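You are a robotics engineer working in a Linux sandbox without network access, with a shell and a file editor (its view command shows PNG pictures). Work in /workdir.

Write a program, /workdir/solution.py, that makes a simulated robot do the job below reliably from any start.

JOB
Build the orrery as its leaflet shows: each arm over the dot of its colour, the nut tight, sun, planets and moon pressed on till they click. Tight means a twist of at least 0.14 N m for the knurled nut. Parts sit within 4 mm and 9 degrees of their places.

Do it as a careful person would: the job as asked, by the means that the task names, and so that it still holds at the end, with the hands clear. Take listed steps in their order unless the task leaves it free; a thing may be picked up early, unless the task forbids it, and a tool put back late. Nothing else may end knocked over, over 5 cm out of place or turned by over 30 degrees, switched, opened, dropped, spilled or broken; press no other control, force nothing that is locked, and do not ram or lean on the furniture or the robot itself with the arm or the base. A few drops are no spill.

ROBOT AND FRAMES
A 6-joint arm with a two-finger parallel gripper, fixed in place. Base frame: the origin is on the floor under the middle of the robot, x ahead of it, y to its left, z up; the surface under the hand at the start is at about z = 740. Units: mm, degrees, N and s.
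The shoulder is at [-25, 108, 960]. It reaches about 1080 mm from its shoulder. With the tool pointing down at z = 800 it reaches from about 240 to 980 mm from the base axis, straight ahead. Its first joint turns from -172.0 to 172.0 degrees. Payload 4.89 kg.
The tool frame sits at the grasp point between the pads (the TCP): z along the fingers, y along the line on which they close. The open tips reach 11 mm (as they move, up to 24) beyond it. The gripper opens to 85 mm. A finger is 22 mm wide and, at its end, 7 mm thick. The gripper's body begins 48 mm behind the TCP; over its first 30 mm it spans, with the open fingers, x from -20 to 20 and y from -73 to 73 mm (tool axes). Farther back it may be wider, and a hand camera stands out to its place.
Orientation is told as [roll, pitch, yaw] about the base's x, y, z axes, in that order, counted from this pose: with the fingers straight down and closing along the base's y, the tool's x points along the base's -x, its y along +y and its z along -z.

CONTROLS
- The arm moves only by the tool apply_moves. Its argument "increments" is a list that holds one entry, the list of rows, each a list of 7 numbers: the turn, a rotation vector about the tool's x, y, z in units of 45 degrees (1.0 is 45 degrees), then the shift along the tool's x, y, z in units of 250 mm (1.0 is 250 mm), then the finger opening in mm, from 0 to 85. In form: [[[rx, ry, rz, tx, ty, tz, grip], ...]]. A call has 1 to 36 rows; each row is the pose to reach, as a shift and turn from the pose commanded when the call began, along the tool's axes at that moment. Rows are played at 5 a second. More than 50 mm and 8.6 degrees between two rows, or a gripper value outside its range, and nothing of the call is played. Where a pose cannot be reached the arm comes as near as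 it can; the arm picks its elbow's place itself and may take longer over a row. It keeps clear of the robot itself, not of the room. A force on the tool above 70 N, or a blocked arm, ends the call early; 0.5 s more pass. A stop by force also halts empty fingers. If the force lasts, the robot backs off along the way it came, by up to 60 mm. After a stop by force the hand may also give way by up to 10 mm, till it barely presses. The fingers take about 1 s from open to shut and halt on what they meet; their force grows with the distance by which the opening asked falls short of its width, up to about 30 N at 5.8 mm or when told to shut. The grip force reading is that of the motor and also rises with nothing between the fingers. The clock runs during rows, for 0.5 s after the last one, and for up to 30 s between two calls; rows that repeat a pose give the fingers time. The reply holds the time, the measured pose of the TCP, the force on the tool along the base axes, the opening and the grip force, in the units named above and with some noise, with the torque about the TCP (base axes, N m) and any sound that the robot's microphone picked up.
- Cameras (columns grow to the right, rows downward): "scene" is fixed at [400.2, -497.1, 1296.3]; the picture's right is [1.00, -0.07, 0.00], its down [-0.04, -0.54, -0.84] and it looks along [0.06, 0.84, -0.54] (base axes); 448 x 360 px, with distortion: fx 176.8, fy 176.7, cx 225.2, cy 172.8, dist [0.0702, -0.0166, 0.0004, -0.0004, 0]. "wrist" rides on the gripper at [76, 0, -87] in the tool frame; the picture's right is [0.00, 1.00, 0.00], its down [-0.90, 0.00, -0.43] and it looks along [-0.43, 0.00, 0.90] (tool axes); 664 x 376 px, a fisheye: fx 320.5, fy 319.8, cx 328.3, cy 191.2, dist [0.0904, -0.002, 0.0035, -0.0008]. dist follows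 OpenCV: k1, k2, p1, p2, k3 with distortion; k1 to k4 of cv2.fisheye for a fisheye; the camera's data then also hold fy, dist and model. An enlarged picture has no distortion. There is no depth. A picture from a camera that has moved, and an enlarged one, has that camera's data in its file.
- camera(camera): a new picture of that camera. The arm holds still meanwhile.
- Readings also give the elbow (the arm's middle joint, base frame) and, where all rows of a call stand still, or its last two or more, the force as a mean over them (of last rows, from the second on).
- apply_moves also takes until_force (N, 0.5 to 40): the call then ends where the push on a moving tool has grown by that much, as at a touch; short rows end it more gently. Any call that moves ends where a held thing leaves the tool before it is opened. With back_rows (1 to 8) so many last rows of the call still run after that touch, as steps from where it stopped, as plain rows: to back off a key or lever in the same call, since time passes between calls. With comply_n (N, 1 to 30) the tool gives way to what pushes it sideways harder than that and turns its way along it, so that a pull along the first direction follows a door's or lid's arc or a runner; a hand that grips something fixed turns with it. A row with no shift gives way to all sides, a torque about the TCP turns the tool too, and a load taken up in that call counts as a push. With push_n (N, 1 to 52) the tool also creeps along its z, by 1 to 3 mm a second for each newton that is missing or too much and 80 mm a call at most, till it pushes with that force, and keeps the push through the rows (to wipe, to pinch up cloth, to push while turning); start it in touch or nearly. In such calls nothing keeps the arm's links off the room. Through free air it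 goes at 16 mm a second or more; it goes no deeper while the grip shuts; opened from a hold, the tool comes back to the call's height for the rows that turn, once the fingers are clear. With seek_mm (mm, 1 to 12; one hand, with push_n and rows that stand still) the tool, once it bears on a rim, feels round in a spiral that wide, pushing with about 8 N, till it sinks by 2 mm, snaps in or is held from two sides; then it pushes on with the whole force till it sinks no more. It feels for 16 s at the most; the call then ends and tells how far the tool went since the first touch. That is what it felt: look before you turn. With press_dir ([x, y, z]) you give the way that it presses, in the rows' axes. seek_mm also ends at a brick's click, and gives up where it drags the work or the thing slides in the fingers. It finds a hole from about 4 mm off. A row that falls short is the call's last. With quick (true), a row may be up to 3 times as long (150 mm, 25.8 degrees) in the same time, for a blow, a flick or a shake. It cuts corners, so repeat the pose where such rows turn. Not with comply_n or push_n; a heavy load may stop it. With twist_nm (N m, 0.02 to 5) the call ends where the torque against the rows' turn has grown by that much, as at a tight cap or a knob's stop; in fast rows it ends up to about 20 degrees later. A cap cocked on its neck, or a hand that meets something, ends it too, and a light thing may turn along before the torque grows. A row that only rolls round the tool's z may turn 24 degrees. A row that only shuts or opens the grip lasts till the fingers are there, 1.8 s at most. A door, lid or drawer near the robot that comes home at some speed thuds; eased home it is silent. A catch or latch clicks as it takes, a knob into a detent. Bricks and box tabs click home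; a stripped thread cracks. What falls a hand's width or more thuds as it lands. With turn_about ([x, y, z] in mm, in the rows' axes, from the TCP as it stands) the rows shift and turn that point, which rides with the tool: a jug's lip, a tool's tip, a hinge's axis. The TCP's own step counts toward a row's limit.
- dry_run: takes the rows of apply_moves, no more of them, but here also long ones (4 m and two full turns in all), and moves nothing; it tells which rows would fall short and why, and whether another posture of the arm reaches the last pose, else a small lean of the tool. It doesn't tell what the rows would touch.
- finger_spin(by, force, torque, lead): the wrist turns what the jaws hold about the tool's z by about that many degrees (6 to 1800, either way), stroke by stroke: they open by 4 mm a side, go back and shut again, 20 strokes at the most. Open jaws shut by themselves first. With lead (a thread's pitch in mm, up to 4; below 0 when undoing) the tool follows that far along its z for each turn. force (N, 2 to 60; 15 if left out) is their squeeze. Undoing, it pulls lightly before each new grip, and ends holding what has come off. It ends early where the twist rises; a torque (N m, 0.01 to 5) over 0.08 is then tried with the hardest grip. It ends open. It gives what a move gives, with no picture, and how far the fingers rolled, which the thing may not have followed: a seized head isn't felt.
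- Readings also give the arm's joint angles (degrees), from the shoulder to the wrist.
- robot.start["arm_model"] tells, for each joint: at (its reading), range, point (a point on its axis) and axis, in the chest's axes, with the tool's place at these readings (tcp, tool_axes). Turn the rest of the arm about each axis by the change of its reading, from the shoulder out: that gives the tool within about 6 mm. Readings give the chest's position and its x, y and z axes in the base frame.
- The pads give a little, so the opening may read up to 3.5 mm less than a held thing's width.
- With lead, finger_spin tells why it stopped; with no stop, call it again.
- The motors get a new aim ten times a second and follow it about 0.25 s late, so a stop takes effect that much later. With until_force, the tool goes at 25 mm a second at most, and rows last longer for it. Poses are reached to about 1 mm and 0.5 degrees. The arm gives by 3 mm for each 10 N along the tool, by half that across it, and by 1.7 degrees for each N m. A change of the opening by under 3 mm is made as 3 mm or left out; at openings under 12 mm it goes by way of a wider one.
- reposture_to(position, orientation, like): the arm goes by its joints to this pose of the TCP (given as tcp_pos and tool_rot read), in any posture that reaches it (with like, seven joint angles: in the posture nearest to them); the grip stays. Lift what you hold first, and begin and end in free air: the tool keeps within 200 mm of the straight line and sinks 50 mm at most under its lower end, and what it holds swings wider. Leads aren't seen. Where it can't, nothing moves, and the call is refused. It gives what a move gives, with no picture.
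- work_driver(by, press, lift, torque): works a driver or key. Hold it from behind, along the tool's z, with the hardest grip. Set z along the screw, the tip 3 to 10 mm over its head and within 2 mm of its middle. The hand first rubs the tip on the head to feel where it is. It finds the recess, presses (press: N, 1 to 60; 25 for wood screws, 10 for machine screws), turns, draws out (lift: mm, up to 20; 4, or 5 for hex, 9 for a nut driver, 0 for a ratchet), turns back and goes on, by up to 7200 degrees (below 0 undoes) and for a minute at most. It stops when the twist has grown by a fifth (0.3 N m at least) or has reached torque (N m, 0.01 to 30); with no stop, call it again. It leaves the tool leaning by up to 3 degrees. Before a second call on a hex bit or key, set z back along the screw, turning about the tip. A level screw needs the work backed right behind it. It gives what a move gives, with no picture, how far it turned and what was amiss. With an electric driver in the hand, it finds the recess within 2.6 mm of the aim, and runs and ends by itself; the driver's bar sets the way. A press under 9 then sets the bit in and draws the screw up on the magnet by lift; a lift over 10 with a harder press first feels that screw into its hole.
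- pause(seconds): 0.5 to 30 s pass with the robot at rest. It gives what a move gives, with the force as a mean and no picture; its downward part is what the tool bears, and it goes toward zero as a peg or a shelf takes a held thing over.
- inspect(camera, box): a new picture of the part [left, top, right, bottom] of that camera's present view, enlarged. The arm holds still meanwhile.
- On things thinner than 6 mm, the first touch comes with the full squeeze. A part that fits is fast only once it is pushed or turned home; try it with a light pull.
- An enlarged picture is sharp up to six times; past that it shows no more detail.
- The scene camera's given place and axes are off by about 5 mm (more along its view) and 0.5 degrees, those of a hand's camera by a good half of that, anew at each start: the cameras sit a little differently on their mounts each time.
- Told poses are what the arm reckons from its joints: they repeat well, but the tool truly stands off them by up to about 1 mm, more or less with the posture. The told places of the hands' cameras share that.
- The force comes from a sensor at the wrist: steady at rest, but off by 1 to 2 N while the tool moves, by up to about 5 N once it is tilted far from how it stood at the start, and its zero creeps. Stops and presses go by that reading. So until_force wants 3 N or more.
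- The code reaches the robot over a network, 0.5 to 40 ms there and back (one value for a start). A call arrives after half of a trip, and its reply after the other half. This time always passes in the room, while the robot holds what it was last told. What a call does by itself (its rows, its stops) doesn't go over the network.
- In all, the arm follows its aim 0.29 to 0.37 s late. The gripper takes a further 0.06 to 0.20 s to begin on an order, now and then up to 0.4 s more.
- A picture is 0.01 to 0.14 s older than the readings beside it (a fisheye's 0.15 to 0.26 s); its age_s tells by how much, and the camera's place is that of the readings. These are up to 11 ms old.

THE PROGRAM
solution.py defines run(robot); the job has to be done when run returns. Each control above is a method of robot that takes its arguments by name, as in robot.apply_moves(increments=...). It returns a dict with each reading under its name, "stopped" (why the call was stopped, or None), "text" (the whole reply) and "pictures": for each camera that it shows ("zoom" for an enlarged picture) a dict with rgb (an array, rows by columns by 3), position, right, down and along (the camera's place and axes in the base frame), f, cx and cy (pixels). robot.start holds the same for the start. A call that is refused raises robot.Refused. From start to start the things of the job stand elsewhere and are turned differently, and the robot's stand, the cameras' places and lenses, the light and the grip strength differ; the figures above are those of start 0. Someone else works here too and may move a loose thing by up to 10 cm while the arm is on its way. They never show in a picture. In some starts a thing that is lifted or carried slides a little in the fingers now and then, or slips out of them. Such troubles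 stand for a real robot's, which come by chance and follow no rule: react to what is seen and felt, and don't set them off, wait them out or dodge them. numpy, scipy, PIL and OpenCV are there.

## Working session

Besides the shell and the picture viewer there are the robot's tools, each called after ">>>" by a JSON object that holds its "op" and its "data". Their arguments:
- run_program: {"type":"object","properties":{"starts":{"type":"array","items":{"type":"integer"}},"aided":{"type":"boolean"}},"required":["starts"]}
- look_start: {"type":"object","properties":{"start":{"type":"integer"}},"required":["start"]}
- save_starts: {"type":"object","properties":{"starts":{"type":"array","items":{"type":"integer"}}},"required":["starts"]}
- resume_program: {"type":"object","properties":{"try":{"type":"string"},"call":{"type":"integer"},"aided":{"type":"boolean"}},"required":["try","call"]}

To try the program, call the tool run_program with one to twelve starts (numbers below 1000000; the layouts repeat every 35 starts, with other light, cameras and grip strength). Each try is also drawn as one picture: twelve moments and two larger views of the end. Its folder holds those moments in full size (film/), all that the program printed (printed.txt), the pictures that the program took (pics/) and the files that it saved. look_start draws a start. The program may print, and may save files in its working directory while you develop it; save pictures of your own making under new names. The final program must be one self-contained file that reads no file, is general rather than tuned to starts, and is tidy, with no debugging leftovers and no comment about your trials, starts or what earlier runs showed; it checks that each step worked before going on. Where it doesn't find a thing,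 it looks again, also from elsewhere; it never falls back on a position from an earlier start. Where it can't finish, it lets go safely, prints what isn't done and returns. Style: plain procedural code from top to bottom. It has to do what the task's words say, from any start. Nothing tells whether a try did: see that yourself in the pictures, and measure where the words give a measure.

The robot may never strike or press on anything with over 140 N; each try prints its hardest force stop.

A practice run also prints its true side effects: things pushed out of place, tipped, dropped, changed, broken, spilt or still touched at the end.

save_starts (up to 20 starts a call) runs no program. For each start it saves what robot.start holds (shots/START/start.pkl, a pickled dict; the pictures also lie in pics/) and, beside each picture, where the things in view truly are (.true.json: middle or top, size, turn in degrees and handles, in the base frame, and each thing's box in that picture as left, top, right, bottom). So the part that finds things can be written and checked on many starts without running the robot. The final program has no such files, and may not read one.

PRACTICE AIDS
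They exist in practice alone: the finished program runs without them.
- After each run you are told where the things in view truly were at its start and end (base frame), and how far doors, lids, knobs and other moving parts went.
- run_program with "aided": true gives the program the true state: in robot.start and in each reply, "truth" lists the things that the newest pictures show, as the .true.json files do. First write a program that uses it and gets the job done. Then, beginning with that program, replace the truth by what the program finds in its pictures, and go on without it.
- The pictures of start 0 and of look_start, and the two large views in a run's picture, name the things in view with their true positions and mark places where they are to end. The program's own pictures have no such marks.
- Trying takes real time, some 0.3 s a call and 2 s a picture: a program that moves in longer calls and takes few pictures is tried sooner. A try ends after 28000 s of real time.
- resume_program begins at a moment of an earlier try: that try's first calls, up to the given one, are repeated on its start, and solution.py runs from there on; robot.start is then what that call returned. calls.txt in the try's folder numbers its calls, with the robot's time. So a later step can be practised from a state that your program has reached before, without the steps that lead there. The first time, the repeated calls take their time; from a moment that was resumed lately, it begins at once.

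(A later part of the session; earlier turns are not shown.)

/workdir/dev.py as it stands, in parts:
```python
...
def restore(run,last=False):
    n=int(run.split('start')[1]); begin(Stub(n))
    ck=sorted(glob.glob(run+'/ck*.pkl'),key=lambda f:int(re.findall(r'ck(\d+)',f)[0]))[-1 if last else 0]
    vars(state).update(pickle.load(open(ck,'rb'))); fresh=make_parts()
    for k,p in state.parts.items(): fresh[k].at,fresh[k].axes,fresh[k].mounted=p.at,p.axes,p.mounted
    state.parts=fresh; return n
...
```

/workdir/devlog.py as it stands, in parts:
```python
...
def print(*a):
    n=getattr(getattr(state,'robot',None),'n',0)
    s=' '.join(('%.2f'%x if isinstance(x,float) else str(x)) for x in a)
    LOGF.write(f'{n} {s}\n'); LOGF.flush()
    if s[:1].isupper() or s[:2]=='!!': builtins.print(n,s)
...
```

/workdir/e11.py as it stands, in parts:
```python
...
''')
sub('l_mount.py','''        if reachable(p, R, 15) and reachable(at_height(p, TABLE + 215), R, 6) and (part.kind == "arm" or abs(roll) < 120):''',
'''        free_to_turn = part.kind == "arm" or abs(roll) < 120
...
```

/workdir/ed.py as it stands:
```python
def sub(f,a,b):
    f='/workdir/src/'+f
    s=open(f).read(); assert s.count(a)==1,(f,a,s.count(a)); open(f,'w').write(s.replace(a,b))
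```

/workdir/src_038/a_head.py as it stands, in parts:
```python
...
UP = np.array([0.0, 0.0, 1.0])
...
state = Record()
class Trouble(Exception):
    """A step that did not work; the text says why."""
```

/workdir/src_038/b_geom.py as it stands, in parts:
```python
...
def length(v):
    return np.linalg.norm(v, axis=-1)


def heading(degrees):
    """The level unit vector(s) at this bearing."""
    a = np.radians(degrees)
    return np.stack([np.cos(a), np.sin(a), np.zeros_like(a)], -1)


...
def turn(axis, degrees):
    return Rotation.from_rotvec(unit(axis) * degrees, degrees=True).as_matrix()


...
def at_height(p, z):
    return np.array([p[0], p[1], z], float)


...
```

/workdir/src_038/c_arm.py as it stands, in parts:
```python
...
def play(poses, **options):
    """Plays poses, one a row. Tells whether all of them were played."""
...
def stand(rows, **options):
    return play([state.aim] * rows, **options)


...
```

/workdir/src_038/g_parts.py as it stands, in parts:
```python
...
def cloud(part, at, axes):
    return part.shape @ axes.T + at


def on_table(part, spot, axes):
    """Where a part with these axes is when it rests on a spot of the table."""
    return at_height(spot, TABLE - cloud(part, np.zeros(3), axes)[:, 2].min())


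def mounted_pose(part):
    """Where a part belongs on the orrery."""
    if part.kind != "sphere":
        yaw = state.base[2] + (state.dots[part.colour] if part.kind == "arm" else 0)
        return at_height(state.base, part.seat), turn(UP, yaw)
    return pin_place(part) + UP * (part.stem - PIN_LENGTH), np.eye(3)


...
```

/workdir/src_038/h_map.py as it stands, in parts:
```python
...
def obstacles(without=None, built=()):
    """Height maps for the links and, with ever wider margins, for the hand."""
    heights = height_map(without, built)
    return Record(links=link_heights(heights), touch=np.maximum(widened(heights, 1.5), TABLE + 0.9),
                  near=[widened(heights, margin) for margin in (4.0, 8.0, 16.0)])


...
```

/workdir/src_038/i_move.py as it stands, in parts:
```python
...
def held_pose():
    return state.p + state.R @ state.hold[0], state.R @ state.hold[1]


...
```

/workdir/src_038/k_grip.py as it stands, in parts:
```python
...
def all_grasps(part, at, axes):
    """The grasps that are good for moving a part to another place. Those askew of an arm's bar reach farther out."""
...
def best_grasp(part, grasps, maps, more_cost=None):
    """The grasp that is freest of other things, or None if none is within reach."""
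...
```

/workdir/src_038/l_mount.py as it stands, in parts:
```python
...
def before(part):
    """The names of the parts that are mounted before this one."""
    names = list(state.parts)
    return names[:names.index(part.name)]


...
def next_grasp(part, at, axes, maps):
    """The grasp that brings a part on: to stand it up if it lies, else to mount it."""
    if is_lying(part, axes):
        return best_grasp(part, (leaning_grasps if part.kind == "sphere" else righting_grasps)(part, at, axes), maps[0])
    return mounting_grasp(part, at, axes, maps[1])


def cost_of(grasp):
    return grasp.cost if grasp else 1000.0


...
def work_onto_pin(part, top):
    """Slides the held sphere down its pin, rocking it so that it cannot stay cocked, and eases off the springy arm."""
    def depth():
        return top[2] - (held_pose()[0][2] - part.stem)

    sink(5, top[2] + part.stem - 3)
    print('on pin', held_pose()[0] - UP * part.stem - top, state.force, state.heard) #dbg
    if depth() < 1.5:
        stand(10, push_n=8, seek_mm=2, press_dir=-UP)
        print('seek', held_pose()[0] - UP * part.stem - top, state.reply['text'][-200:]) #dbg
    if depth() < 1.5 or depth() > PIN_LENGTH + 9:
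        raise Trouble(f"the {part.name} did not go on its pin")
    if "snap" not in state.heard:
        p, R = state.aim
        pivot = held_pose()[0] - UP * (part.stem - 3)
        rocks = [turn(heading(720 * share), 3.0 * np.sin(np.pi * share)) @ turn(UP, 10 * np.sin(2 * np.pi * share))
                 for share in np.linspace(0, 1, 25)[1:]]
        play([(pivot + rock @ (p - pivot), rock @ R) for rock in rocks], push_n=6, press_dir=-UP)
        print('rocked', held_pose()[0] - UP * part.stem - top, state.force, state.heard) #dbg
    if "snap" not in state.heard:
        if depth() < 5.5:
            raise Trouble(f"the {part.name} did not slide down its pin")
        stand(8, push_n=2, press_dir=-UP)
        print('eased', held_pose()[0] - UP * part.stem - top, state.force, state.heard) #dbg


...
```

View /tmp/m.png

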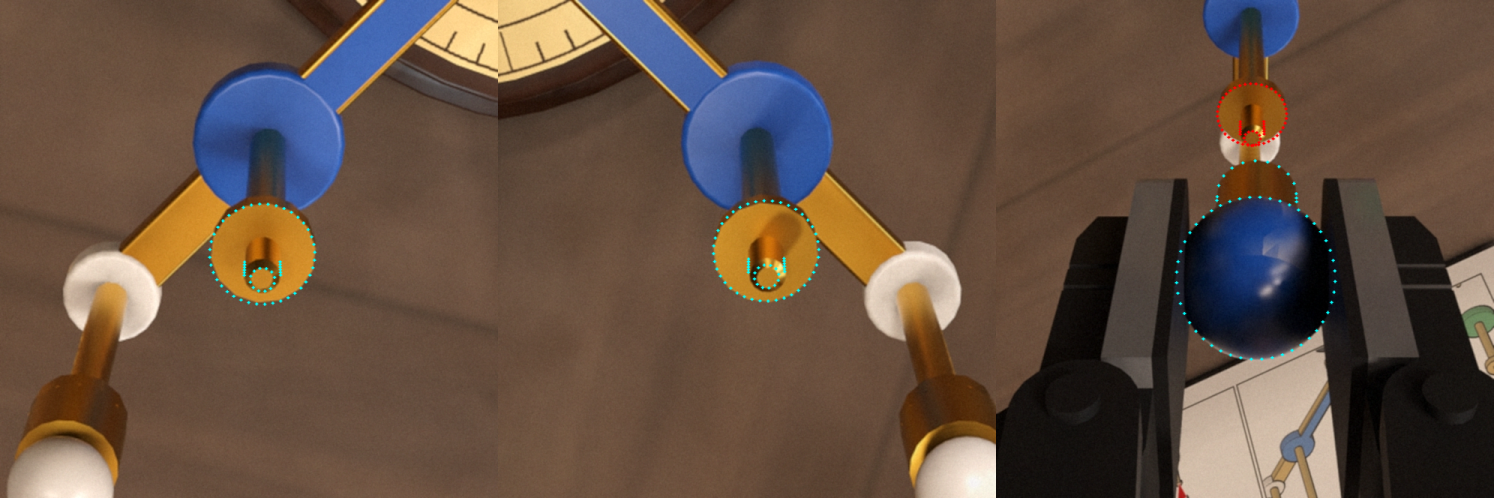

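```bash
cd /workdir && python - <<'EOF'
import glob,re,numpy as np,collections
R=collections.defaultdict(list)
for f in sorted(glob.glob('runs/02[3-8]_start*/log.txt')):
    name=None; cur=None
    for l in open(f):
        w=l.split(' ',1)[1]
        if w.startswith('mount plan'): name=w[11:].rsplit(' ',1)[0]
        m=re.match(r'(on pin|rocked|eased|seek) \[([^\]]*)\](.*)',w)
        if m:
            v=list(map(float,m.group(2).split()))
            if m.group(1)=='on pin': cur={'run':f[5:16],'ev':[]}; R[name].append(cur)
            cur[m.group(1)]=-v[2]; cur['xy']=v[:2]
            if 'snap' in m.group(3): cur['ev'].append('snap@'+m.group(1))
        elif cur is not None and re.match(r'(press|sway) ',w) and 'snap' in w: cur['ev'].append('snap'+w.split()[1])
        elif cur is not None and name and w.startswith(name.capitalize()+':') and ('pin' in w or 'click' in w): cur['ev'].append(w.strip()[-25:])
for k,v in R.items():
    print(k,len(v))
    for key in ('on pin','rocked','eased'):
        x=np.array([c[key] for c in v if key in c])
        if len(x): print('   ',key,len(x),np.sort(x)[:9].round(1),np.percentile(x,[50,100]).round(1))
    for c in v:
        if c.get('eased',9)<6.5 or any(not e.startswith('snap') for e in c['ev']): print('      ',c)
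EOF
```

```text
black planet 31
    on pin 31 [3.4 3.9 4.1 4.2 4.5 5.2 5.3 5.8 5.9] [7.4 9.8]
    rocked 31 [ 8.9  9.   9.1  9.1  9.2  9.3  9.8 10.2 10.3] [10.7 20.2]
    eased 22 [ 8.4  8.6  8.8  9.3  9.6 10.  10.  10.2 10.3] [10.4 11.9]
       {'run': '025_start34', 'ev': ['ack planet did not click.'], 'on pin': 9.2, 'xy': [-0.3, -2.0], 'rocked': 20.2}
       {'run': '028_start0/', 'ev': ['snap14', 's not where it should be.'], 'on pin': 9.2, 'xy': [0.3, -0.4], 'rocked': 10.8, 'eased': 10.3}
       {'run': '028_start2/', 'ev': ['snap14', 's not where it should be.'], 'on pin': 9.4, 'xy': [0.3, -0.1], 'rocked': 11.5, 'eased': 11.2}
green planet 32
    on pin 32 [3.1 3.1 3.1 4.4 4.8 4.8 5.  5.  5.8] [ 8.  11.1]
    rocked 32 [ 3.9  8.8  8.8 10.1 10.2 10.5 10.8 10.9 11. ] [11.9 13.7]
    eased 23 [ 3.3  7.8  8.   8.5  9.9  9.9 10.1 10.1 10.4] [10.8 12.7]
       {'run': '026_start14', 'ev': ['planet is not on its pin.'], 'on pin': 3.1, 'xy': [-0.9, 0.2], 'rocked': 3.9, 'eased': 3.3}
moon 32
    on pin 32 [3.3 3.4 4.2 4.3 4.3 4.8 5.3 5.9 6.6] [ 7.8 11.5]
    rocked 32 [ 9.9 12.5 12.6 12.9 13.2 13.4 13.7 13.7 13.7] [14.4 16.7]
    eased 20 [ 8.4  9.4 11.4 11.6 11.8 11.8 11.9 12.4 12.6] [12.8 14.6]
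       {'run': '026_start18', 'ev': ['e moon is not on its pin.'], 'on pin': 7.8, 'xy': [-0.2, -0.5], 'rocked': 9.9, 'eased': 8.4}
       {'run': '028_start1/', 'ev': ['snap14', 's not where it should be.'], 'on pin': 4.2, 'xy': [0.3, 0.2], 'rocked': 14.0, 'eased': 12.6}
       {'run': '028_start28', 'ev': ['snap20', 's not where it should be.'], 'on pin': 4.3, 'xy': [1.0, -0.1], 'rocked': 13.7, 'eased': 11.8}
blue planet 31
    on pin 31 [3.6 3.7 3.8 3.9 3.9 4.4 4.5 4.7 4.7] [5.4 9.2]
    rocked 31 [7.6 8.7 8.9 9.1 9.2 9.4 9.4 9.5 9.5] [10.2 12.2]
    eased 21 [7.8 8.1 8.2 8.5 8.5 8.5 8.5 8.7 8.7] [ 9. 10.]
       {'run': '028_start6/', 'ev': ['snap20', 's not where it should be.'], 'on pin': 4.7, 'xy': [-0.1, 0.5], 'rocked': 11.6, 'eased': 9.7}
red planet 31
    on pin 31 [3.1 3.8 4.4 4.5 4.6 5.  5.5 5.6 5.8] [7.2 9.9]
    rocked 31 [ 9.2 10.4 10.5 12.  12.1 12.9 13.3 13.4 13.7] [14.5 17.3]
    eased 22 [ 7.8  8.8 10.6 10.9 11.3 12.  12.3 12.4 12.5] [12.8 16.1]
       {'run': '025_start34', 'ev': ['red planet did not click.'], 'on pin': 7.2, 'xy': [-0.5, -0.5], 'rocked': 10.5}
       {'run': '028_start22', 'ev': ['snap31', 's not where it should be.'], 'on pin': 5.8, 'xy': [1.2, -0.1], 'rocked': 14.4, 'eased': 12.7}
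orange planet 32
    on pin 32 [3.6 3.7 4.4 4.4 4.4 5.3 5.3 5.5 5.9] [ 7.  10.9]
    rocked 32 [ 9.9 11.1 11.6 11.7 11.8 11.8 12.  12.4 12.5] [13.1 14.4]
    eased 23 [ 8.  10.  10.1 10.4 10.6 10.7 10.8 10.8 11. ] [11.3 12.6]
       {'run': '027_start5/', 'ev': ['nge planet did not click.'], 'on pin': 5.9, 'xy': [0.6, -1.2], 'rocked': 12.0, 'eased': 10.4}
purple planet 31
    on pin 31 [4.  4.3 4.4 4.7 5.  5.1 5.2 5.3 5.3] [ 7.8 10.3]
    rocked 31 [ 6.9  7.4  7.5  7.6  9.5 10.1 10.4 11.1 11.3] [12.2 15.9]
    eased 22 [ 5.1  5.6  7.7  7.9  9.3  9.6  9.7 10.  10.1] [10.3 14.8]
       {'run': '027_start3/', 'ev': ['snap20'], 'on pin': 4.0, 'xy': [0.1, 1.0], 'rocked': 6.9, 'eased': 5.6}
       {'run': '027_start7/', 'ev': ['snap20'], 'on pin': 4.4, 'xy': [0.4, 1.3], 'rocked': 7.4, 'eased': 5.1}
sun 31
    on pin 31 [4.2 4.3 4.5 4.7 4.7 5.3 5.7 6.1 6.3] [8.5 9.6]
    rocked 31 [8.7 8.7 8.7 9.  9.1 9.2 9.2 9.3 9.5] [ 9.7 11.3]
    eased 22 [8.4 8.5 8.6 8.9 9.  9.  9.1 9.4 9.6] [ 9.7 11.1]
```

```bash
cd /workdir && python - <<'EOF'
from ed import sub
sub('l_mount.py','''    if "snap" not in state.heard:
        p, R = state.aim
        pivot = held_pose()[0] - UP * (part.stem - 3)
        rocks = [turn(heading(720 * share), 3.0 * np.sin(np.pi * share)) @ turn(UP, 10 * np.sin(2 * np.pi * share))
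                 for share in np.linspace(0, 1, 25)[1:]]
        play([(pivot + rock @ (p - pivot), rock @ R) for rock in rocks], push_n=6, press_dir=-UP)
        print('rocked', held_pose()[0] - UP * part.stem - top, state.force, state.heard) #dbg
    if "snap" not in state.heard:
        if depth() < 5.5:
            raise Trouble(f"the {part.name} did not slide down its pin")
        stand(8, push_n=2, press_dir=-UP)
        print('eased', held_pose()[0] - UP * part.stem - top, state.force, state.heard) #dbg
''','''    for angle in (3.0, 4.5, 4.5):
        if "snap" not in state.heard:
            p, R = state.aim
            pivot = held_pose()[0] - UP * (part.stem - 3)
            rocks = [turn(heading(720 * share), angle * np.sin(np.pi * share))
                     @ turn(UP, 10 * np.sin(2 * np.pi * share)) for share in np.linspace(0, 1, 25)[1:]]
            play([(pivot + rock @ (p - pivot), rock @ R) for rock in rocks], push_n=6, press_dir=-UP)
            print('rocked', held_pose()[0] - UP * part.stem - top, state.force, state.heard) #dbg
        if "snap" not in state.heard:
            stand(8, push_n=2, press_dir=-UP)
            print('eased', held_pose()[0] - UP * part.stem - top, state.force, state.heard) #dbg
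        if "snap" in state.heard or depth() > 7:
            return
    raise Trouble(f"the {part.name} did not slide down its pin")
''')
EOF
grep -n "state.force" src/*.py | grep -v "#dbg" ; grep -n "force" src/c_arm.py; ls runs/026_start*/ck*.pkl | head -20
cat > t_under.py <<'EOF'
"""which fallen spheres near the orrery can be taken: python t_under.py RUN name"""
import dev; from dev import *
run,name=sys.argv[1],sys.argv[2]; restore(run,True); state.flight,state.barred=[],[]
names=list(state.parts); part=state.parts[name]
for k,p in state.parts.items():
    if names.index(k)<names.index(name): p.mounted=True; p.at,p.axes=mounted_pose(p)
rng=np.random.default_rng(1); maps=obstacles(part),obstacles(part,before(part)); t0=time.time()
tilt=np.degrees(np.arccos(-(part.radius-part.sleeve)/part.stem*1.0*-1))
for r in (45,62,78+part.radius+1,100,115,135):
    row=[]
    for a in range(0,360,20):
        axes=turn(UP,rng.uniform(0,360))@turn([0,1,0],tilt)
        at=on_table(part,at_height(state.base,0)+heading(state.base[2]+a)*r,axes)+UP*(23 if r<78 else 0)
        if r>78 and length((cloud(part,at,axes)-at_height(state.base,0))[:,:2]).min()<78: axes=turn(UP,state.base[2]+a+180+rng.uniform(-80,80))@turn([0,1,0],tilt)
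        part.at,part.axes,part.failed=at,axes,[]
        row.append(min(cost_of(next_grasp(part,at,axes,maps)),cost_of(best_grasp(part,all_grasps(part,at,axes),maps[0]))))
    print(int(r),np.array(row).round().astype(int),round(time.time()-t0),flush=True)
EOF
python t_under.py $(ls -d runs/026_start* | head -1) "blue planet" > /tmp/u1.txt & python t_under.py $(ls -d runs/026_start* | sed -n 2p) "orange planet"; wait; cat /tmp/u1.txt
```

```text
72:    state.force = np.array(reply.get("mean force", reply["ft_force"]), float) #dbg
runs/026_start10/ck45.pkl
runs/026_start10/ck462.pkl
runs/026_start12/ck447.pkl
runs/026_start12/ck45.pkl
runs/026_start14/ck45.pkl
runs/026_start14/ck546.pkl
runs/026_start15/ck45.pkl
runs/026_start15/ck453.pkl
runs/026_start16/ck381.pkl
runs/026_start16/ck45.pkl
runs/026_start18/ck45.pkl
runs/026_start18/ck621.pkl
runs/026_start8/ck45.pkl
runs/026_start8/ck478.pkl
runs/026_start9/ck413.pkl
runs/026_start9/ck45.pkl
45 [ 38  90  38  30  39 104  47  97 118  46  73  46  26  61  72  29  42 117] 4
62 [ 39  40  44  21  32  33  26  60 131  35  91  41   8  27  40  22  57  66] 8
94 [106  33  34  26  30  20  17  10  31  43  29  17  19   9  32  33  40  42] 11
100 [85 26 36 26 22  6  6  5 23 30 22  6  6  4 22 33 33 32] 15
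115 [47 21 25 23  4  2  3  0  4 28  5  1  2  3  4 21 27 22] 19
135 [40 25 10 14  4  1  0  0  2 10  0  0  3  3  8 21  7  4] 23
45 [ 38  96  51  29  44 142  86 127 143  45  80  80  40  80  90  35  52 107] 4
62 [ 40  38  39  25  35  39  43  57 120  30  60  46  15  26  57  27  50  70] 7
89 [159  41  42  34  36  24  24  24  44  43  34  21  23  22  36  45  45  45] 11
100 [88 29 37 36 23  3  6  6 26 43 27  4  6  3 25 49 45 32] 14
115 [70 20 23 28  6  1  2  0  1 13  3  4  2  1  5 41 23  5] 18
135 [56 26 22 43  4  0  0  0  2  3  1  0  0  1  3 13  7  8] 22
```

```bash
cd /workdir && cmp solution.py /tmp/final_038.py && echo same; diff -r src src_038; wc -l solution.py; ls runs | tail -5; ls runs/039_start7* 
```

```text
same
diff -r src/l_mount.py src_038/l_mount.py
239,252c239,250
<     for angle in (3.0, 4.5, 4.5):
<         if "snap" not in state.heard:
<             p, R = state.aim
<             pivot = held_pose()[0] - UP * (part.stem - 3)
<             rocks = [turn(heading(720 * share), angle * np.sin(np.pi * share))
<                      @ turn(UP, 10 * np.sin(2 * np.pi * share)) for share in np.linspace(0, 1, 25)[1:]]
<             play([(pivot + rock @ (p - pivot), rock @ R) for rock in rocks], push_n=6, press_dir=-UP)
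<             print('rocked', held_pose()[0] - UP * part.stem - top, state.force, state.heard) #dbg
<         if "snap" not in state.heard:
<             stand(8, push_n=2, press_dir=-UP)
<             print('eased', held_pose()[0] - UP * part.stem - top, state.force, state.heard) #dbg
<         if "snap" in state.heard or depth() > 7:
<             return
<     raise Trouble(f"the {part.name} did not slide down its pin")
---
>     if "snap" not in state.heard:
>         p, R = state.aim
>         pivot = held_pose()[0] - UP * (part.stem - 3)
>         rocks = [turn(heading(720 * share), 3.0 * np.sin(np.pi * share)) @ turn(UP, 10 * np.sin(2 * np.pi * share))
>                  for share in np.linspace(0, 1, 25)[1:]]
>         play([(pivot + rock @ (p - pivot), rock @ R) for rock in rocks], push_n=6, press_dir=-UP)
>         print('rocked', held_pose()[0] - UP * part.stem - top, state.force, state.heard) #dbg
>     if "snap" not in state.heard:
>         if depth() < 5.5:
>             raise Trouble(f"the {part.name} did not slide down its pin")
>         stand(8, push_n=2, press_dir=-UP)
>         print('eased', held_pose()[0] - UP * part.stem - top, state.force, state.heard) #dbg
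2188 solution.py
039_start85
039_start87
040_start73
041_start73
042_start73
runs/039_start70:
calls.txt
film
film.png
pics
printed.txt
solution.py

runs/039_start73:
calls.txt
film
film.png
pics
printed.txt
solution.py

runs/039_start75:
calls.txt
film
film.png
pics
printed.txt
solution.py

runs/039_start77:
calls.txt
film
film.png
pics
printed.txt
solution.py

runs/039_start79:
calls.txt
film
film.png
pics
printed.txt
solution.py
```

```bash
cd /workdir && cat src/l_mount.py
```

```text
# ---------------------------------------------------------------- getting a part ready

BLOCKED = 90.0      # A grasp that costs more would run into something.


def before(part):
    """The names of the parts that are mounted before this one."""
    names = list(state.parts)
    return names[:names.index(part.name)]


def plan_mounting(part, hold, maps):
    """The axes in which a part, held so, is best mounted, with the cost of that."""
    at, axes = mounted_pose(part)
    at = at + UP * GEAR_DROP * (part.kind == "gear")
    body, best = hand_shape(round(part.width), round(part.width + 10)), Record(cost=np.inf)
    for yaw in range(0, 360, {"arm": 360, "gear": 60}.get(part.kind, 20)):
        p, R = pose_for(hold, at, turn(UP, yaw) @ axes)
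        roll = posture(p, R).joints[5]
        free_to_turn = part.kind == "arm" or abs(roll) < 120
        if free_to_turn and reachable(p, R, 15) and reachable(at_height(p, TABLE + 215), R, 6):
            cost = crowding(maps, p, R, body, 0.15) + abs(roll) / 1000
            best = Record(cost=cost, axes=turn(UP, yaw) @ axes) if cost < best.cost else best
    return best


def mounting_grasp(part, at, axes, maps):
    """The best grasp in which a part can be both taken and mounted."""
    def mounting_cost(grasp):
        return plan_mounting(part, (grasp.R.T @ (at - grasp.p), grasp.R.T @ axes), maps).cost

    grasps = [grasp for grasp in firm_grasps(part, at, axes) if part.kind != "nut" or grasp.R[2, 2] < -0.999]
    return best_grasp(part, grasps, maps, mounting_cost)


def next_grasp(part, at, axes, maps):
    """The grasp that brings a part on: to stand it up if it lies, else to mount it."""
    if is_lying(part, axes):
        return best_grasp(part, (leaning_grasps if part.kind == "sphere" else righting_grasps)(part, at, axes), maps[0])
    return mounting_grasp(part, at, axes, maps[1])


def cost_of(grasp):
    return grasp.cost if grasp else 1000.0


def make_ready(part, dearest=np.inf):
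    """Stands a part up and moves it into the clear as needed. Gives the grasp in which to mount it."""
    def next_cost(at, axes):
        return cost_of(next_grasp(part, at, axes, maps))

    for moves in range(6):
        locate(part)
        maps = obstacles(part), obstacles(part, before(part))
        grasp, lying = next_grasp(part, part.at, part.axes, maps), is_lying(part, part.axes)
        easy = best_grasp(part, all_grasps(part, part.at, part.axes), maps[0]) if cost_of(grasp) > 4.5 else None
        print('ready?', part.name, 'lying' * bool(lying), '%.1f %.1f' % (cost_of(grasp), cost_of(easy))) #dbg
        if min(cost_of(grasp), cost_of(easy)) > dearest:
            raise Trouble("it is hemmed in, so others go first")
        if cost_of(easy) + 2.5 < cost_of(grasp) and cost_of(easy) < BLOCKED and moves < 3:
            take(part, easy)
            set_down(tilt_of(part.axes) if lying else 0.0, next_cost if lying or part.kind != "sphere" else None)
        elif cost_of(grasp) > BLOCKED:
            break
        elif lying:
            take(part, grasp)
            set_down(grasp.tilt, next_cost if grasp.tilt > 60 else None)
        else:
            return grasp
    raise Trouble(f"there is no way to take the {part.name} for mounting")


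def make_room(part):
    """Moves a part away now if the parts mounted before it will leave no room to take it."""
    if part.at is None or cost_of(mounting_grasp(part, part.at, part.axes, obstacles(part, before(part)))) > 4.5:
        make_ready(part)


# ---------------------------------------------------------------- mounting

GEAR_DROP, THREAD_PITCH, THREAD_START = 40.0, 1.0, TABLE + 129
TIPPING_MOMENT = 2100.0     # N mm about the base's rim that a press stays under.


def mounted_axes(part):
    """The axes in which the held part is to go on the orrery."""
    plan = plan_mounting(part, state.hold, obstacles(part))
    print('mount plan', part.name, plan.cost) #dbg
    if plan.cost > 30:
        raise Trouble(f"there is no room to mount the {part.name} as it is held")
    return plan.axes


def line_up_ring(part):
    """Brings the held ring over the column. Gives the tool's pose for any height of the ring's underside."""
    for _ in range(3):
        axes, yaw = mounted_axes(part), state.base[2]
        approach(*pose_for(state.hold, at_height(state.base, THREAD_TOP + 14), axes))
        if base_in_place():
            see_held()
            axes = turn(UP, state.base[2] - yaw) @ axes
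            return lambda z: pose_for(state.hold, at_height(state.base, z), axes)
        find_base_again()
    raise Trouble("the base is not to be seen under the hand")


def sink(push, enough, rows=6):
    """Pushes the held part down till it is lower than enough or sinks no more. Gives its height."""
    for _ in range(12):
        start = held_pose()[0][2]
        stand(rows, push_n=push, comply_n=2, press_dir=-UP)
        print('sink', push, held_pose()[0][2] - enough, state.force) #dbg
        if not enough < held_pose()[0][2] < start - 0.6:
            break
    return held_pose()[0][2]


def mount_ring(part):
    """Slides the gear or an arm down the hexagonal column."""
    take(part, make_ready(part))
    pose_at = line_up_ring(part)
    move(*pose_at(THREAD_TOP + 8))
    if not move(*pose_at(HEX_TOP + 3), step=5, until_force=6):
        raise Trouble(f"the {part.name} did not go over the thread")
    goal = part.seat + GEAR_DROP * (part.kind == "gear")
    p, R = pose_at(HEX_TOP + 2)
    for shift in 1.2 * heading(np.array([0, 180, 90, 270, 0])):
        if sink(7, HEX_TOP - 6, 5) < HEX_TOP - 3:
            break
        move(p + shift, R, step=3)
    else:
        raise Trouble(f"the {part.name} did not go on the column")
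    if part.kind == "gear":
        move(at_height(state.p, state.p[2] + goal - held_pose()[0][2]), step=4, comply_n=2)
    elif sink(8, goal + 1, int(np.clip((held_pose()[0][2] - goal) / 3 + 6, 6, 34))) > goal + 1.5:
        sink(15, goal + 1)
    if held_pose()[0][2] > goal + 4:
        raise Trouble(f"the {part.name} stuck on the column")
    if held_pose()[0][2] < goal - 5 and part.kind == "arm":
        below = state.parts[before(part)[-1]]
        below.at, below.mounted, below.fell = None, False, True
        raise Trouble(f"the {below.name} is not under it")
    let_go()
    part.mounted, (part.at, part.axes) = True, mounted_pose(part)


def mount_nut(part):
    """Sets the nut on the thread and turns it till it is tight."""
    take(part, make_ready(part))
    pose_at = line_up_ring(part)
    move(*pose_at(THREAD_TOP + 4))
    if sink(5, THREAD_START + 1, 12) > THREAD_TOP - 4:
        stand(10, push_n=8, seek_mm=3)
        print('nut seek', held_pose()[0][2], state.reply['text'][-200:]) #dbg
        if sink(5, THREAD_START + 1, 12) > THREAD_TOP - 4:
            raise Trouble("the nut did not go on the thread")
    let_go()
    p, R = pose_at(THREAD_START)
    for turns in range(2, 18, 2):
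        move(*pose_at(max(THREAD_START + 2 - turns, part.seat + 2)))
        spin(720, torque=0.22)
        print('spin', held_pose()[0][2], state.reply['stopped']) #dbg
        if state.reply["stopped"]:
            break
    tight = "torque" in (state.reply["stopped"] or "")
    top, quality = measure_pin(state.parts["sun"], R)
    if not tight or (turns < 6 and (quality < 0.5 or top[2] > THREAD_TOP + 1.5)):
        take_nut_off(part, p, R)
        raise Trouble("the nut did not come tight on the arms")
    part.mounted, (part.at, part.axes) = True, mounted_pose(part)


def spin(degrees, **options):
    take_readings(state.robot.finger_spin(by=degrees, force=20, lead=np.sign(degrees) * THREAD_PITCH, **options))
    state.grip = state.width


def take_nut_off(part, p, R):
    """Unscrews the nut, with the hand about this pose, till it is held."""
    approach(p, R)
    for _ in range(6):
        spin(-720)
        print('undo', held_pose()[0][2], state.reply['stopped'], state.width) #dbg
        if abs(state.width - part.width + 1) < 3:
            state.held, state.grip = part, 0.0
            move(state.p + UP * 25, step=5)
            return
        set_grip(part.width + 10)
        move(p, R)


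def pin_outline(part, top, eye):
    if part.name == "sun":
        return placed(top_outline(state.parts["nut"]), top - UP * (THREAD_TOP - state.parts["nut"].seat), np.eye(3))
    collar = circle(top - UP * PIN_LENGTH, COLLAR_RADIUS)
    return np.vstack([collar, rod_sides(top - UP * 1.5, top - UP * 6, 2.0, eye, 6), circle(top, 1.35, count=12)])


def measure_pin(part, R):
    """The top of a sphere's pin, seen from either side of this orientation of the tool, and how well it is seen."""
    top, views = pin_place(part), []
    for side in (45, -45):
        go_to_see(top, 190, bearing(R[:, 1]) - 90 + side, min(np.degrees(np.arcsin(R[2, 0])), 0), 6)
        views.append(close_view(top - UP * 6, 28))
    top, quality = fit_anywhere(views, lambda x, view: pin_outline(part, x, view.eye), top, np.arange(-6, 7.0), 8)
    note('pin', views, lambda v: pin_outline(part, top, v.eye), quality, top - pin_place(part)) #dbg
    return top, quality


def find_pin(part, R):
    top, quality = measure_pin(part, R)
    if quality < 0.5:
        find_base_again()
        raise Trouble(f"the pin for the {part.name} is not where it should be")
    return top


def check_pin(part, top, view):
    """The top of a pin, shifted level to where a later picture shows it, if it does."""
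    shift, _ = best_shift([view], lambda _: pin_outline(part, top, view.eye), 4)
    seen, quality = fit_outline([view], lambda x, _: pin_outline(part, x, view.eye), top + shift, (1.0, 0.6, 0.35),
                                np.array([3, 3, 0.05]))
    print('pin again', quality, seen - top) #dbg
    return seen if quality > 0.75 else top


def work_onto_pin(part, top):
    """Slides the held sphere down its pin, rocking it so that it cannot stay cocked, and eases off the springy arm."""
    def depth():
        return top[2] - (held_pose()[0][2] - part.stem)

    sink(5, top[2] + part.stem - 3)
    print('on pin', held_pose()[0] - UP * part.stem - top, state.force, state.heard) #dbg
    if depth() < 1.5:
        stand(10, push_n=8, seek_mm=2, press_dir=-UP)
        print('seek', held_pose()[0] - UP * part.stem - top, state.reply['text'][-200:]) #dbg
    if depth() < 1.5 or depth() > PIN_LENGTH + 9:
        raise Trouble(f"the {part.name} did not go on its pin")
    for angle in (3.0, 4.5, 4.5):
        if "snap" not in state.heard:
            p, R = state.aim
            pivot = held_pose()[0] - UP * (part.stem - 3)
            rocks = [turn(heading(720 * share), angle * np.sin(np.pi * share))
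                     @ turn(UP, 10 * np.sin(2 * np.pi * share)) for share in np.linspace(0, 1, 25)[1:]]
            play([(pivot + rock @ (p - pivot), rock @ R) for rock in rocks], push_n=6, press_dir=-UP)
            print('rocked', held_pose()[0] - UP * part.stem - top, state.force, state.heard) #dbg
        if "snap" not in state.heard:
            stand(8, push_n=2, press_dir=-UP)
            print('eased', held_pose()[0] - UP * part.stem - top, state.force, state.heard) #dbg
        if "snap" in state.heard or depth() > 7:
            return
    raise Trouble(f"the {part.name} did not slide down its pin")


def press_home(part):
    """Presses on the ball with the shut fingertips till it clicks, swaying as the post leans out under the load."""
    R = state.R if state.R[2, 2] < -0.99 else swing(state.R[:, 2], -UP) @ state.R
    p = part.at + UP * part.radius - R[:, 2] * tip_reach(0)
    move(at_height(state.p, p[2] + 16))
    move(p + UP * 16, R)
    set_grip(0)
    if move(p - UP * 10, R, step=3, until_force=4):
        part.at, part.fell = at_height(part.at, TABLE), True
        raise Trouble(f"the {part.name} is not on its pin")
    out = at_height(pin_place(part), 0) - at_height(state.base, 0)
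    sways = [unit(out) * shift for shift in (0.7, 1.5, 2.2, 2.2, 1.1, 0, -0.8, -0.8, 0)]
    sways += [turn(UP, 720 * share) @ unit(out) * 2.5 * np.sin(np.pi * share) for share in np.linspace(0, 1, 19)[1:]]
    for push in (push for push in (14, 20, 25, 31, 38, 46) if push * (length(out) - BASE_RADIUS) < TIPPING_MOMENT):
        stand(6, push_n=push, comply_n=2, press_dir=-UP)
        print('press', push, state.p - p, state.force, state.heard, angle_between(state.R[:, 2], R[:, 2]), state.width) #dbg
        if "snap" not in state.heard and push >= 20:
            play([(state.p + sway, state.R) for sway in sways], push_n=push, press_dir=-UP)
            print('sway', push, state.p - p, state.force, state.heard) #dbg
        if "snap" in state.heard:
            break
    move(at_height(state.p, p[2] + 20), step=4)


def mount_sphere(part):
    """Puts a sphere on its pin and presses it on till it clicks."""
    take(part, make_ready(part))
    R = pose_for(state.hold, part.at, mounted_axes(part))[1]
    top = find_pin(part, R)
    approach(*pose_for(state.hold, top + UP * (part.stem + 15), R @ state.hold[1]))
    hold = state.hold
    top = check_pin(part, top, see_held())
    if tilt_of(held_pose()[1]) > 4:
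        # Edges behind the sleeve can mislead, so it is seen again against another background.
        state.hold = hold
        move(state.p + UP * 40)
        see_held()
    if tilt_of(held_pose()[1]) > 10:
        raise Trouble(f"the {part.name} has turned in the fingers")
    axes = swing(held_pose()[1][:, 2], UP) @ held_pose()[1]
    move(*pose_for(state.hold, top + UP * (part.stem + 3), axes), step=14)
    state.heard = ""
    work_onto_pin(part, top)
    let_go()
    if "snap" not in state.heard:
        press_home(part)
    if "snap" not in state.heard:
        raise Trouble(f"the {part.name} did not click")
    part.mounted, (part.at, part.axes) = True, mounted_pose(part)
```

```bash
cd /workdir && ls runs/039_start70/film; cat mm.py; grep -h "eased" runs/0[2-3]*/log.txt 2>/dev/null | head -80
```

```text
00_0s.png
01_68s.png
02_128s.png
03_188s.png
04_304s.png
05_474s.png
06_746s.png
07_985s.png
08_1214s.png
09_1425s.png
10_1805s.png
11_2117s.png
import sys,cv2,numpy as np,glob
fs=sum([sorted(glob.glob(a)) for a in sys.argv[3:]],[]); cols=int(sys.argv[1]); sc=float(sys.argv[2]); T=[]
for f in fs:
    im=cv2.imread(f); cv2.putText(im,f.split('/')[-1][:24],(5,22),0,.7,(0,255,255),2)
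    T+=[im[:,i:i+500] for i in range(0,im.shape[1],500)] if f.endswith('jpg') and im.shape[0]==500 else [im]
T=[cv2.resize(t,None,fx=sc,fy=sc,interpolation=cv2.INTER_AREA) for t in T]; h=max(t.shape[0] for t in T); w=max(t.shape[1] for t in T)
T=[cv2.copyMakeBorder(t,0,h-t.shape[0],0,w-t.shape[1],0) for t in T]
while len(T)%cols: T.append(T[0]*0)
cv2.imwrite('/tmp/m.png',np.vstack([np.hstack(T[i:i+cols]) for i in range(0,len(T),cols)]))
480 eased [  0.6  -0.4 -10.6] [0.  0.  2.8] 
505 eased [ -0.1   0.4 -12.7] [0.5 3.  2.8] 
531 eased [  0.7   0.1 -12.7] [2.7 0.4 3.5] 
558 eased [ 0.3  0.6 -9.8] [3.  0.9 2.9] 
584 eased [ -0.4  -0.5 -12. ] [-3.7  0.5  3. ] 
611 eased [  0.9  -1.  -12.3] [ 3.  -2.4  2.6] 
636 eased [  0.1   1.2 -11.6] [1.8 5.5 3.2] 
663 eased [  0.4  -0.3 -10.3] [0.9 1.8 2.4] 
465 eased [ -0.2   0.2 -11.9] [-0.2 -0.6  2.7] 
491 eased [  0.   -0.  -11.4] [-2.1  1.8  2.9] 
517 eased [  0.2  -0.1 -12.8] [3.  1.  3.3] 
543 eased [  0.5  -0.4 -10. ] [2.3 1.  3.4] 
569 eased [ -1.3   0.1 -14. ] [-3.4 -0.7  3.1] 
601 eased [  0.9  -0.6 -10.8] [ 2.1 -2.4  3.3] 
635 eased [ 0.4  0.5 -9.3] [0.6 3.5 3.4] 
661 eased [-0.1  0.1 -9.9] [0.4 0.2 1.9] 
565 eased [ 0.3 -0.4 -8.8] [ 1.6 -0.7  2.8] 
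591 eased [-0.9  0.2 -3.3] [0.8 0.7 2.6] 
646 eased [-0.2  0.6 -7.8] [-0.4  1.7  2.8] 
672 eased [  0.9   0.6 -13.6] [4.6 0.8 3.2] 
700 eased [ 1.1  0.1 -9. ] [1.9 0.3 2.7] 
725 eased [ -1.3  -0.1 -11.3] [-3.9 -1.4  3.3] 
752 eased [  1.1  -0.7 -11.3] [ 4.7 -3.3  3. ] 
777 eased [  0.5   1.4 -11.2] [2.6 4.9 3.4] 
802 eased [ 0.3  0.2 -9. ] [1.3 0.  2. ] 
471 eased [ -0.1  -1.1 -11. ] [-0.3 -4.5  3. ] 
530 eased [ -0.6   0.4 -10.4] [-1.1  1.3  2.9] 
556 eased [  0.5   0.2 -14.3] [3.1 0.2 3.4] 
582 eased [ 0.6  0.2 -7.8] [ 3.9 -0.3  2.9] 
608 eased [ -0.7  -0.4 -12.4] [-2.1 -0.7  2.9] 
636 eased [  0.8  -1.1 -11. ] [ 3.4 -3.4  3.2] 
661 eased [  0.5   0.8 -10. ] [2.3 3.4 3.5] 
689 eased [  0.3   0.2 -10. ] [ 1.3 -0.7  2.3] 
399 eased [ 0.1 -0.4 -8.6] [-0.2 -1.6  2.6] 
424 eased [ -0.5   0.4 -11.7] [-0.4 -0.5  2.8] 
452 eased [  0.6   0.2 -13.1] [ 2.  -0.5  3.2] 
478 eased [ 0.3  0.4 -9.2] [1.9 0.1 2.8] 
504 eased [ -0.5  -0.2 -13. ] [-4.7 -2.4  3. ] 
534 eased [  0.8  -1.4 -11.4] [ 3.  -4.8  2.9] 
563 eased [  0.3   1.7 -10.7] [0.8 3.9 3.4] 
589 eased [ 0.4  0.2 -8.5] [-0.5 -1.7  2.1] 
639 eased [ 0.3 -0.3 -9.6] [-0.  -2.1  2.9] 
664 eased [ -0.8  -0.  -10.8] [-0.6 -0.1  2.4] 
690 eased [-0.2 -0.5 -8.4] [-1.3 -0.3  3.1] 
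740 eased [  0.5   0.6 -13.3] [2.1 1.5 3.2] 
766 eased [ 0.   0.4 -9.2] [0.8 0.9 2.8] 
792 eased [ -0.9  -0.2 -13.8] [-4.5 -2.9  3.2] 
821 eased [  1.4  -0.2 -11.8] [ 2.2 -1.6  3.2] 
846 eased [ -0.1   1.3 -10.4] [-2.3  4.   3.3] 
872 eased [  0.5   0.  -10.4] [-1.3 -0.2  2.4] 
496 eased [ -0.5  -0.  -10.4] [1.  0.4 2.9] 
521 eased [ -0.1   0.3 -11.3] [0.8 2.9 2.9] 
548 eased [  0.6  -0.1 -14.6] [ 4.1 -0.4  3.3] 
575 eased [ 0.6  0.2 -9.4] [ 3.4 -0.1  3.3] 
602 eased [ -0.9   0.4 -13.9] [-1.2  2.1  3.2] 
633 eased [  0.   -1.3 -12.1] [ 1.8 -2.3  2.8] 
660 eased [  0.5   0.5 -10.4] [4.9 3.4 3.5] 
686 eased [ 0.4  0.3 -9.6] [0.7 1.4 2.3] 
431 eased [ -0.2   0.1 -10.8] [-1.2  0.   2.8] 
458 eased [ 0.5  0.  -9.9] [2.2 1.  3.1] 
493 eased [  0.1  -0.6 -12.8] [-1.3 -3.   3.6] 
519 eased [-0.4 -0.3 -8.7] [-0.3 -0.8  3.1] 
545 eased [ -0.2   0.7 -12.8] [-0.2  3.5  3.2] 
573 eased [ -0.2  -0.2 -11.7] [-1.7 -1.3  3. ] 
599 eased [  1.1  -0.4 -10.1] [ 2.2 -3.1  3.5] 
625 eased [ 0.2 -0.1 -9.6] [-0.3 -0.6  2.3] 
632 eased [-0.3  0.2 -8.4] [-0.4 -0.1  2.7] 
659 eased [-0.4 -0.  -8.5] [0.6 0.5 2.9] 
686 eased [-0.   0.1 -9.4] [ 0.8 -2.9  3.7] 
735 eased [ 0.2 -0.  -7.8] [-0.5  1.1  3. ] 
764 eased [-0.1  0.3 -8. ] [-2.2 -1.8  3.3] 
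791 eased [ 0.5  0.5 -7.7] [-0.5 -0.3  3. ] 
819 eased [-0.2  0.2 -8.4] [-0.1  0.1  2.1] 
530 eased [  0.4  -0.3 -10. ] [-0.1 -2.1  2.6] 
590 eased [ -0.3   0.3 -10.6] [-0.7  1.   2.6] 
635 eased [ 1.1  0.6 -9.2] [ 0.9 -0.5  3. ] 
660 eased [ -1.    0.1 -12.5] [-3.7 -0.8  3.1] 
685 eased [  1.   -0.8 -12.2] [ 1.6 -1.7  2.6] 
711 eased [  0.5   1.6 -11.5] [1.1 5.4 3.2] 
762 eased [ 0.6  0.1 -9.1] [-0.1  0.5  2.4] 
```

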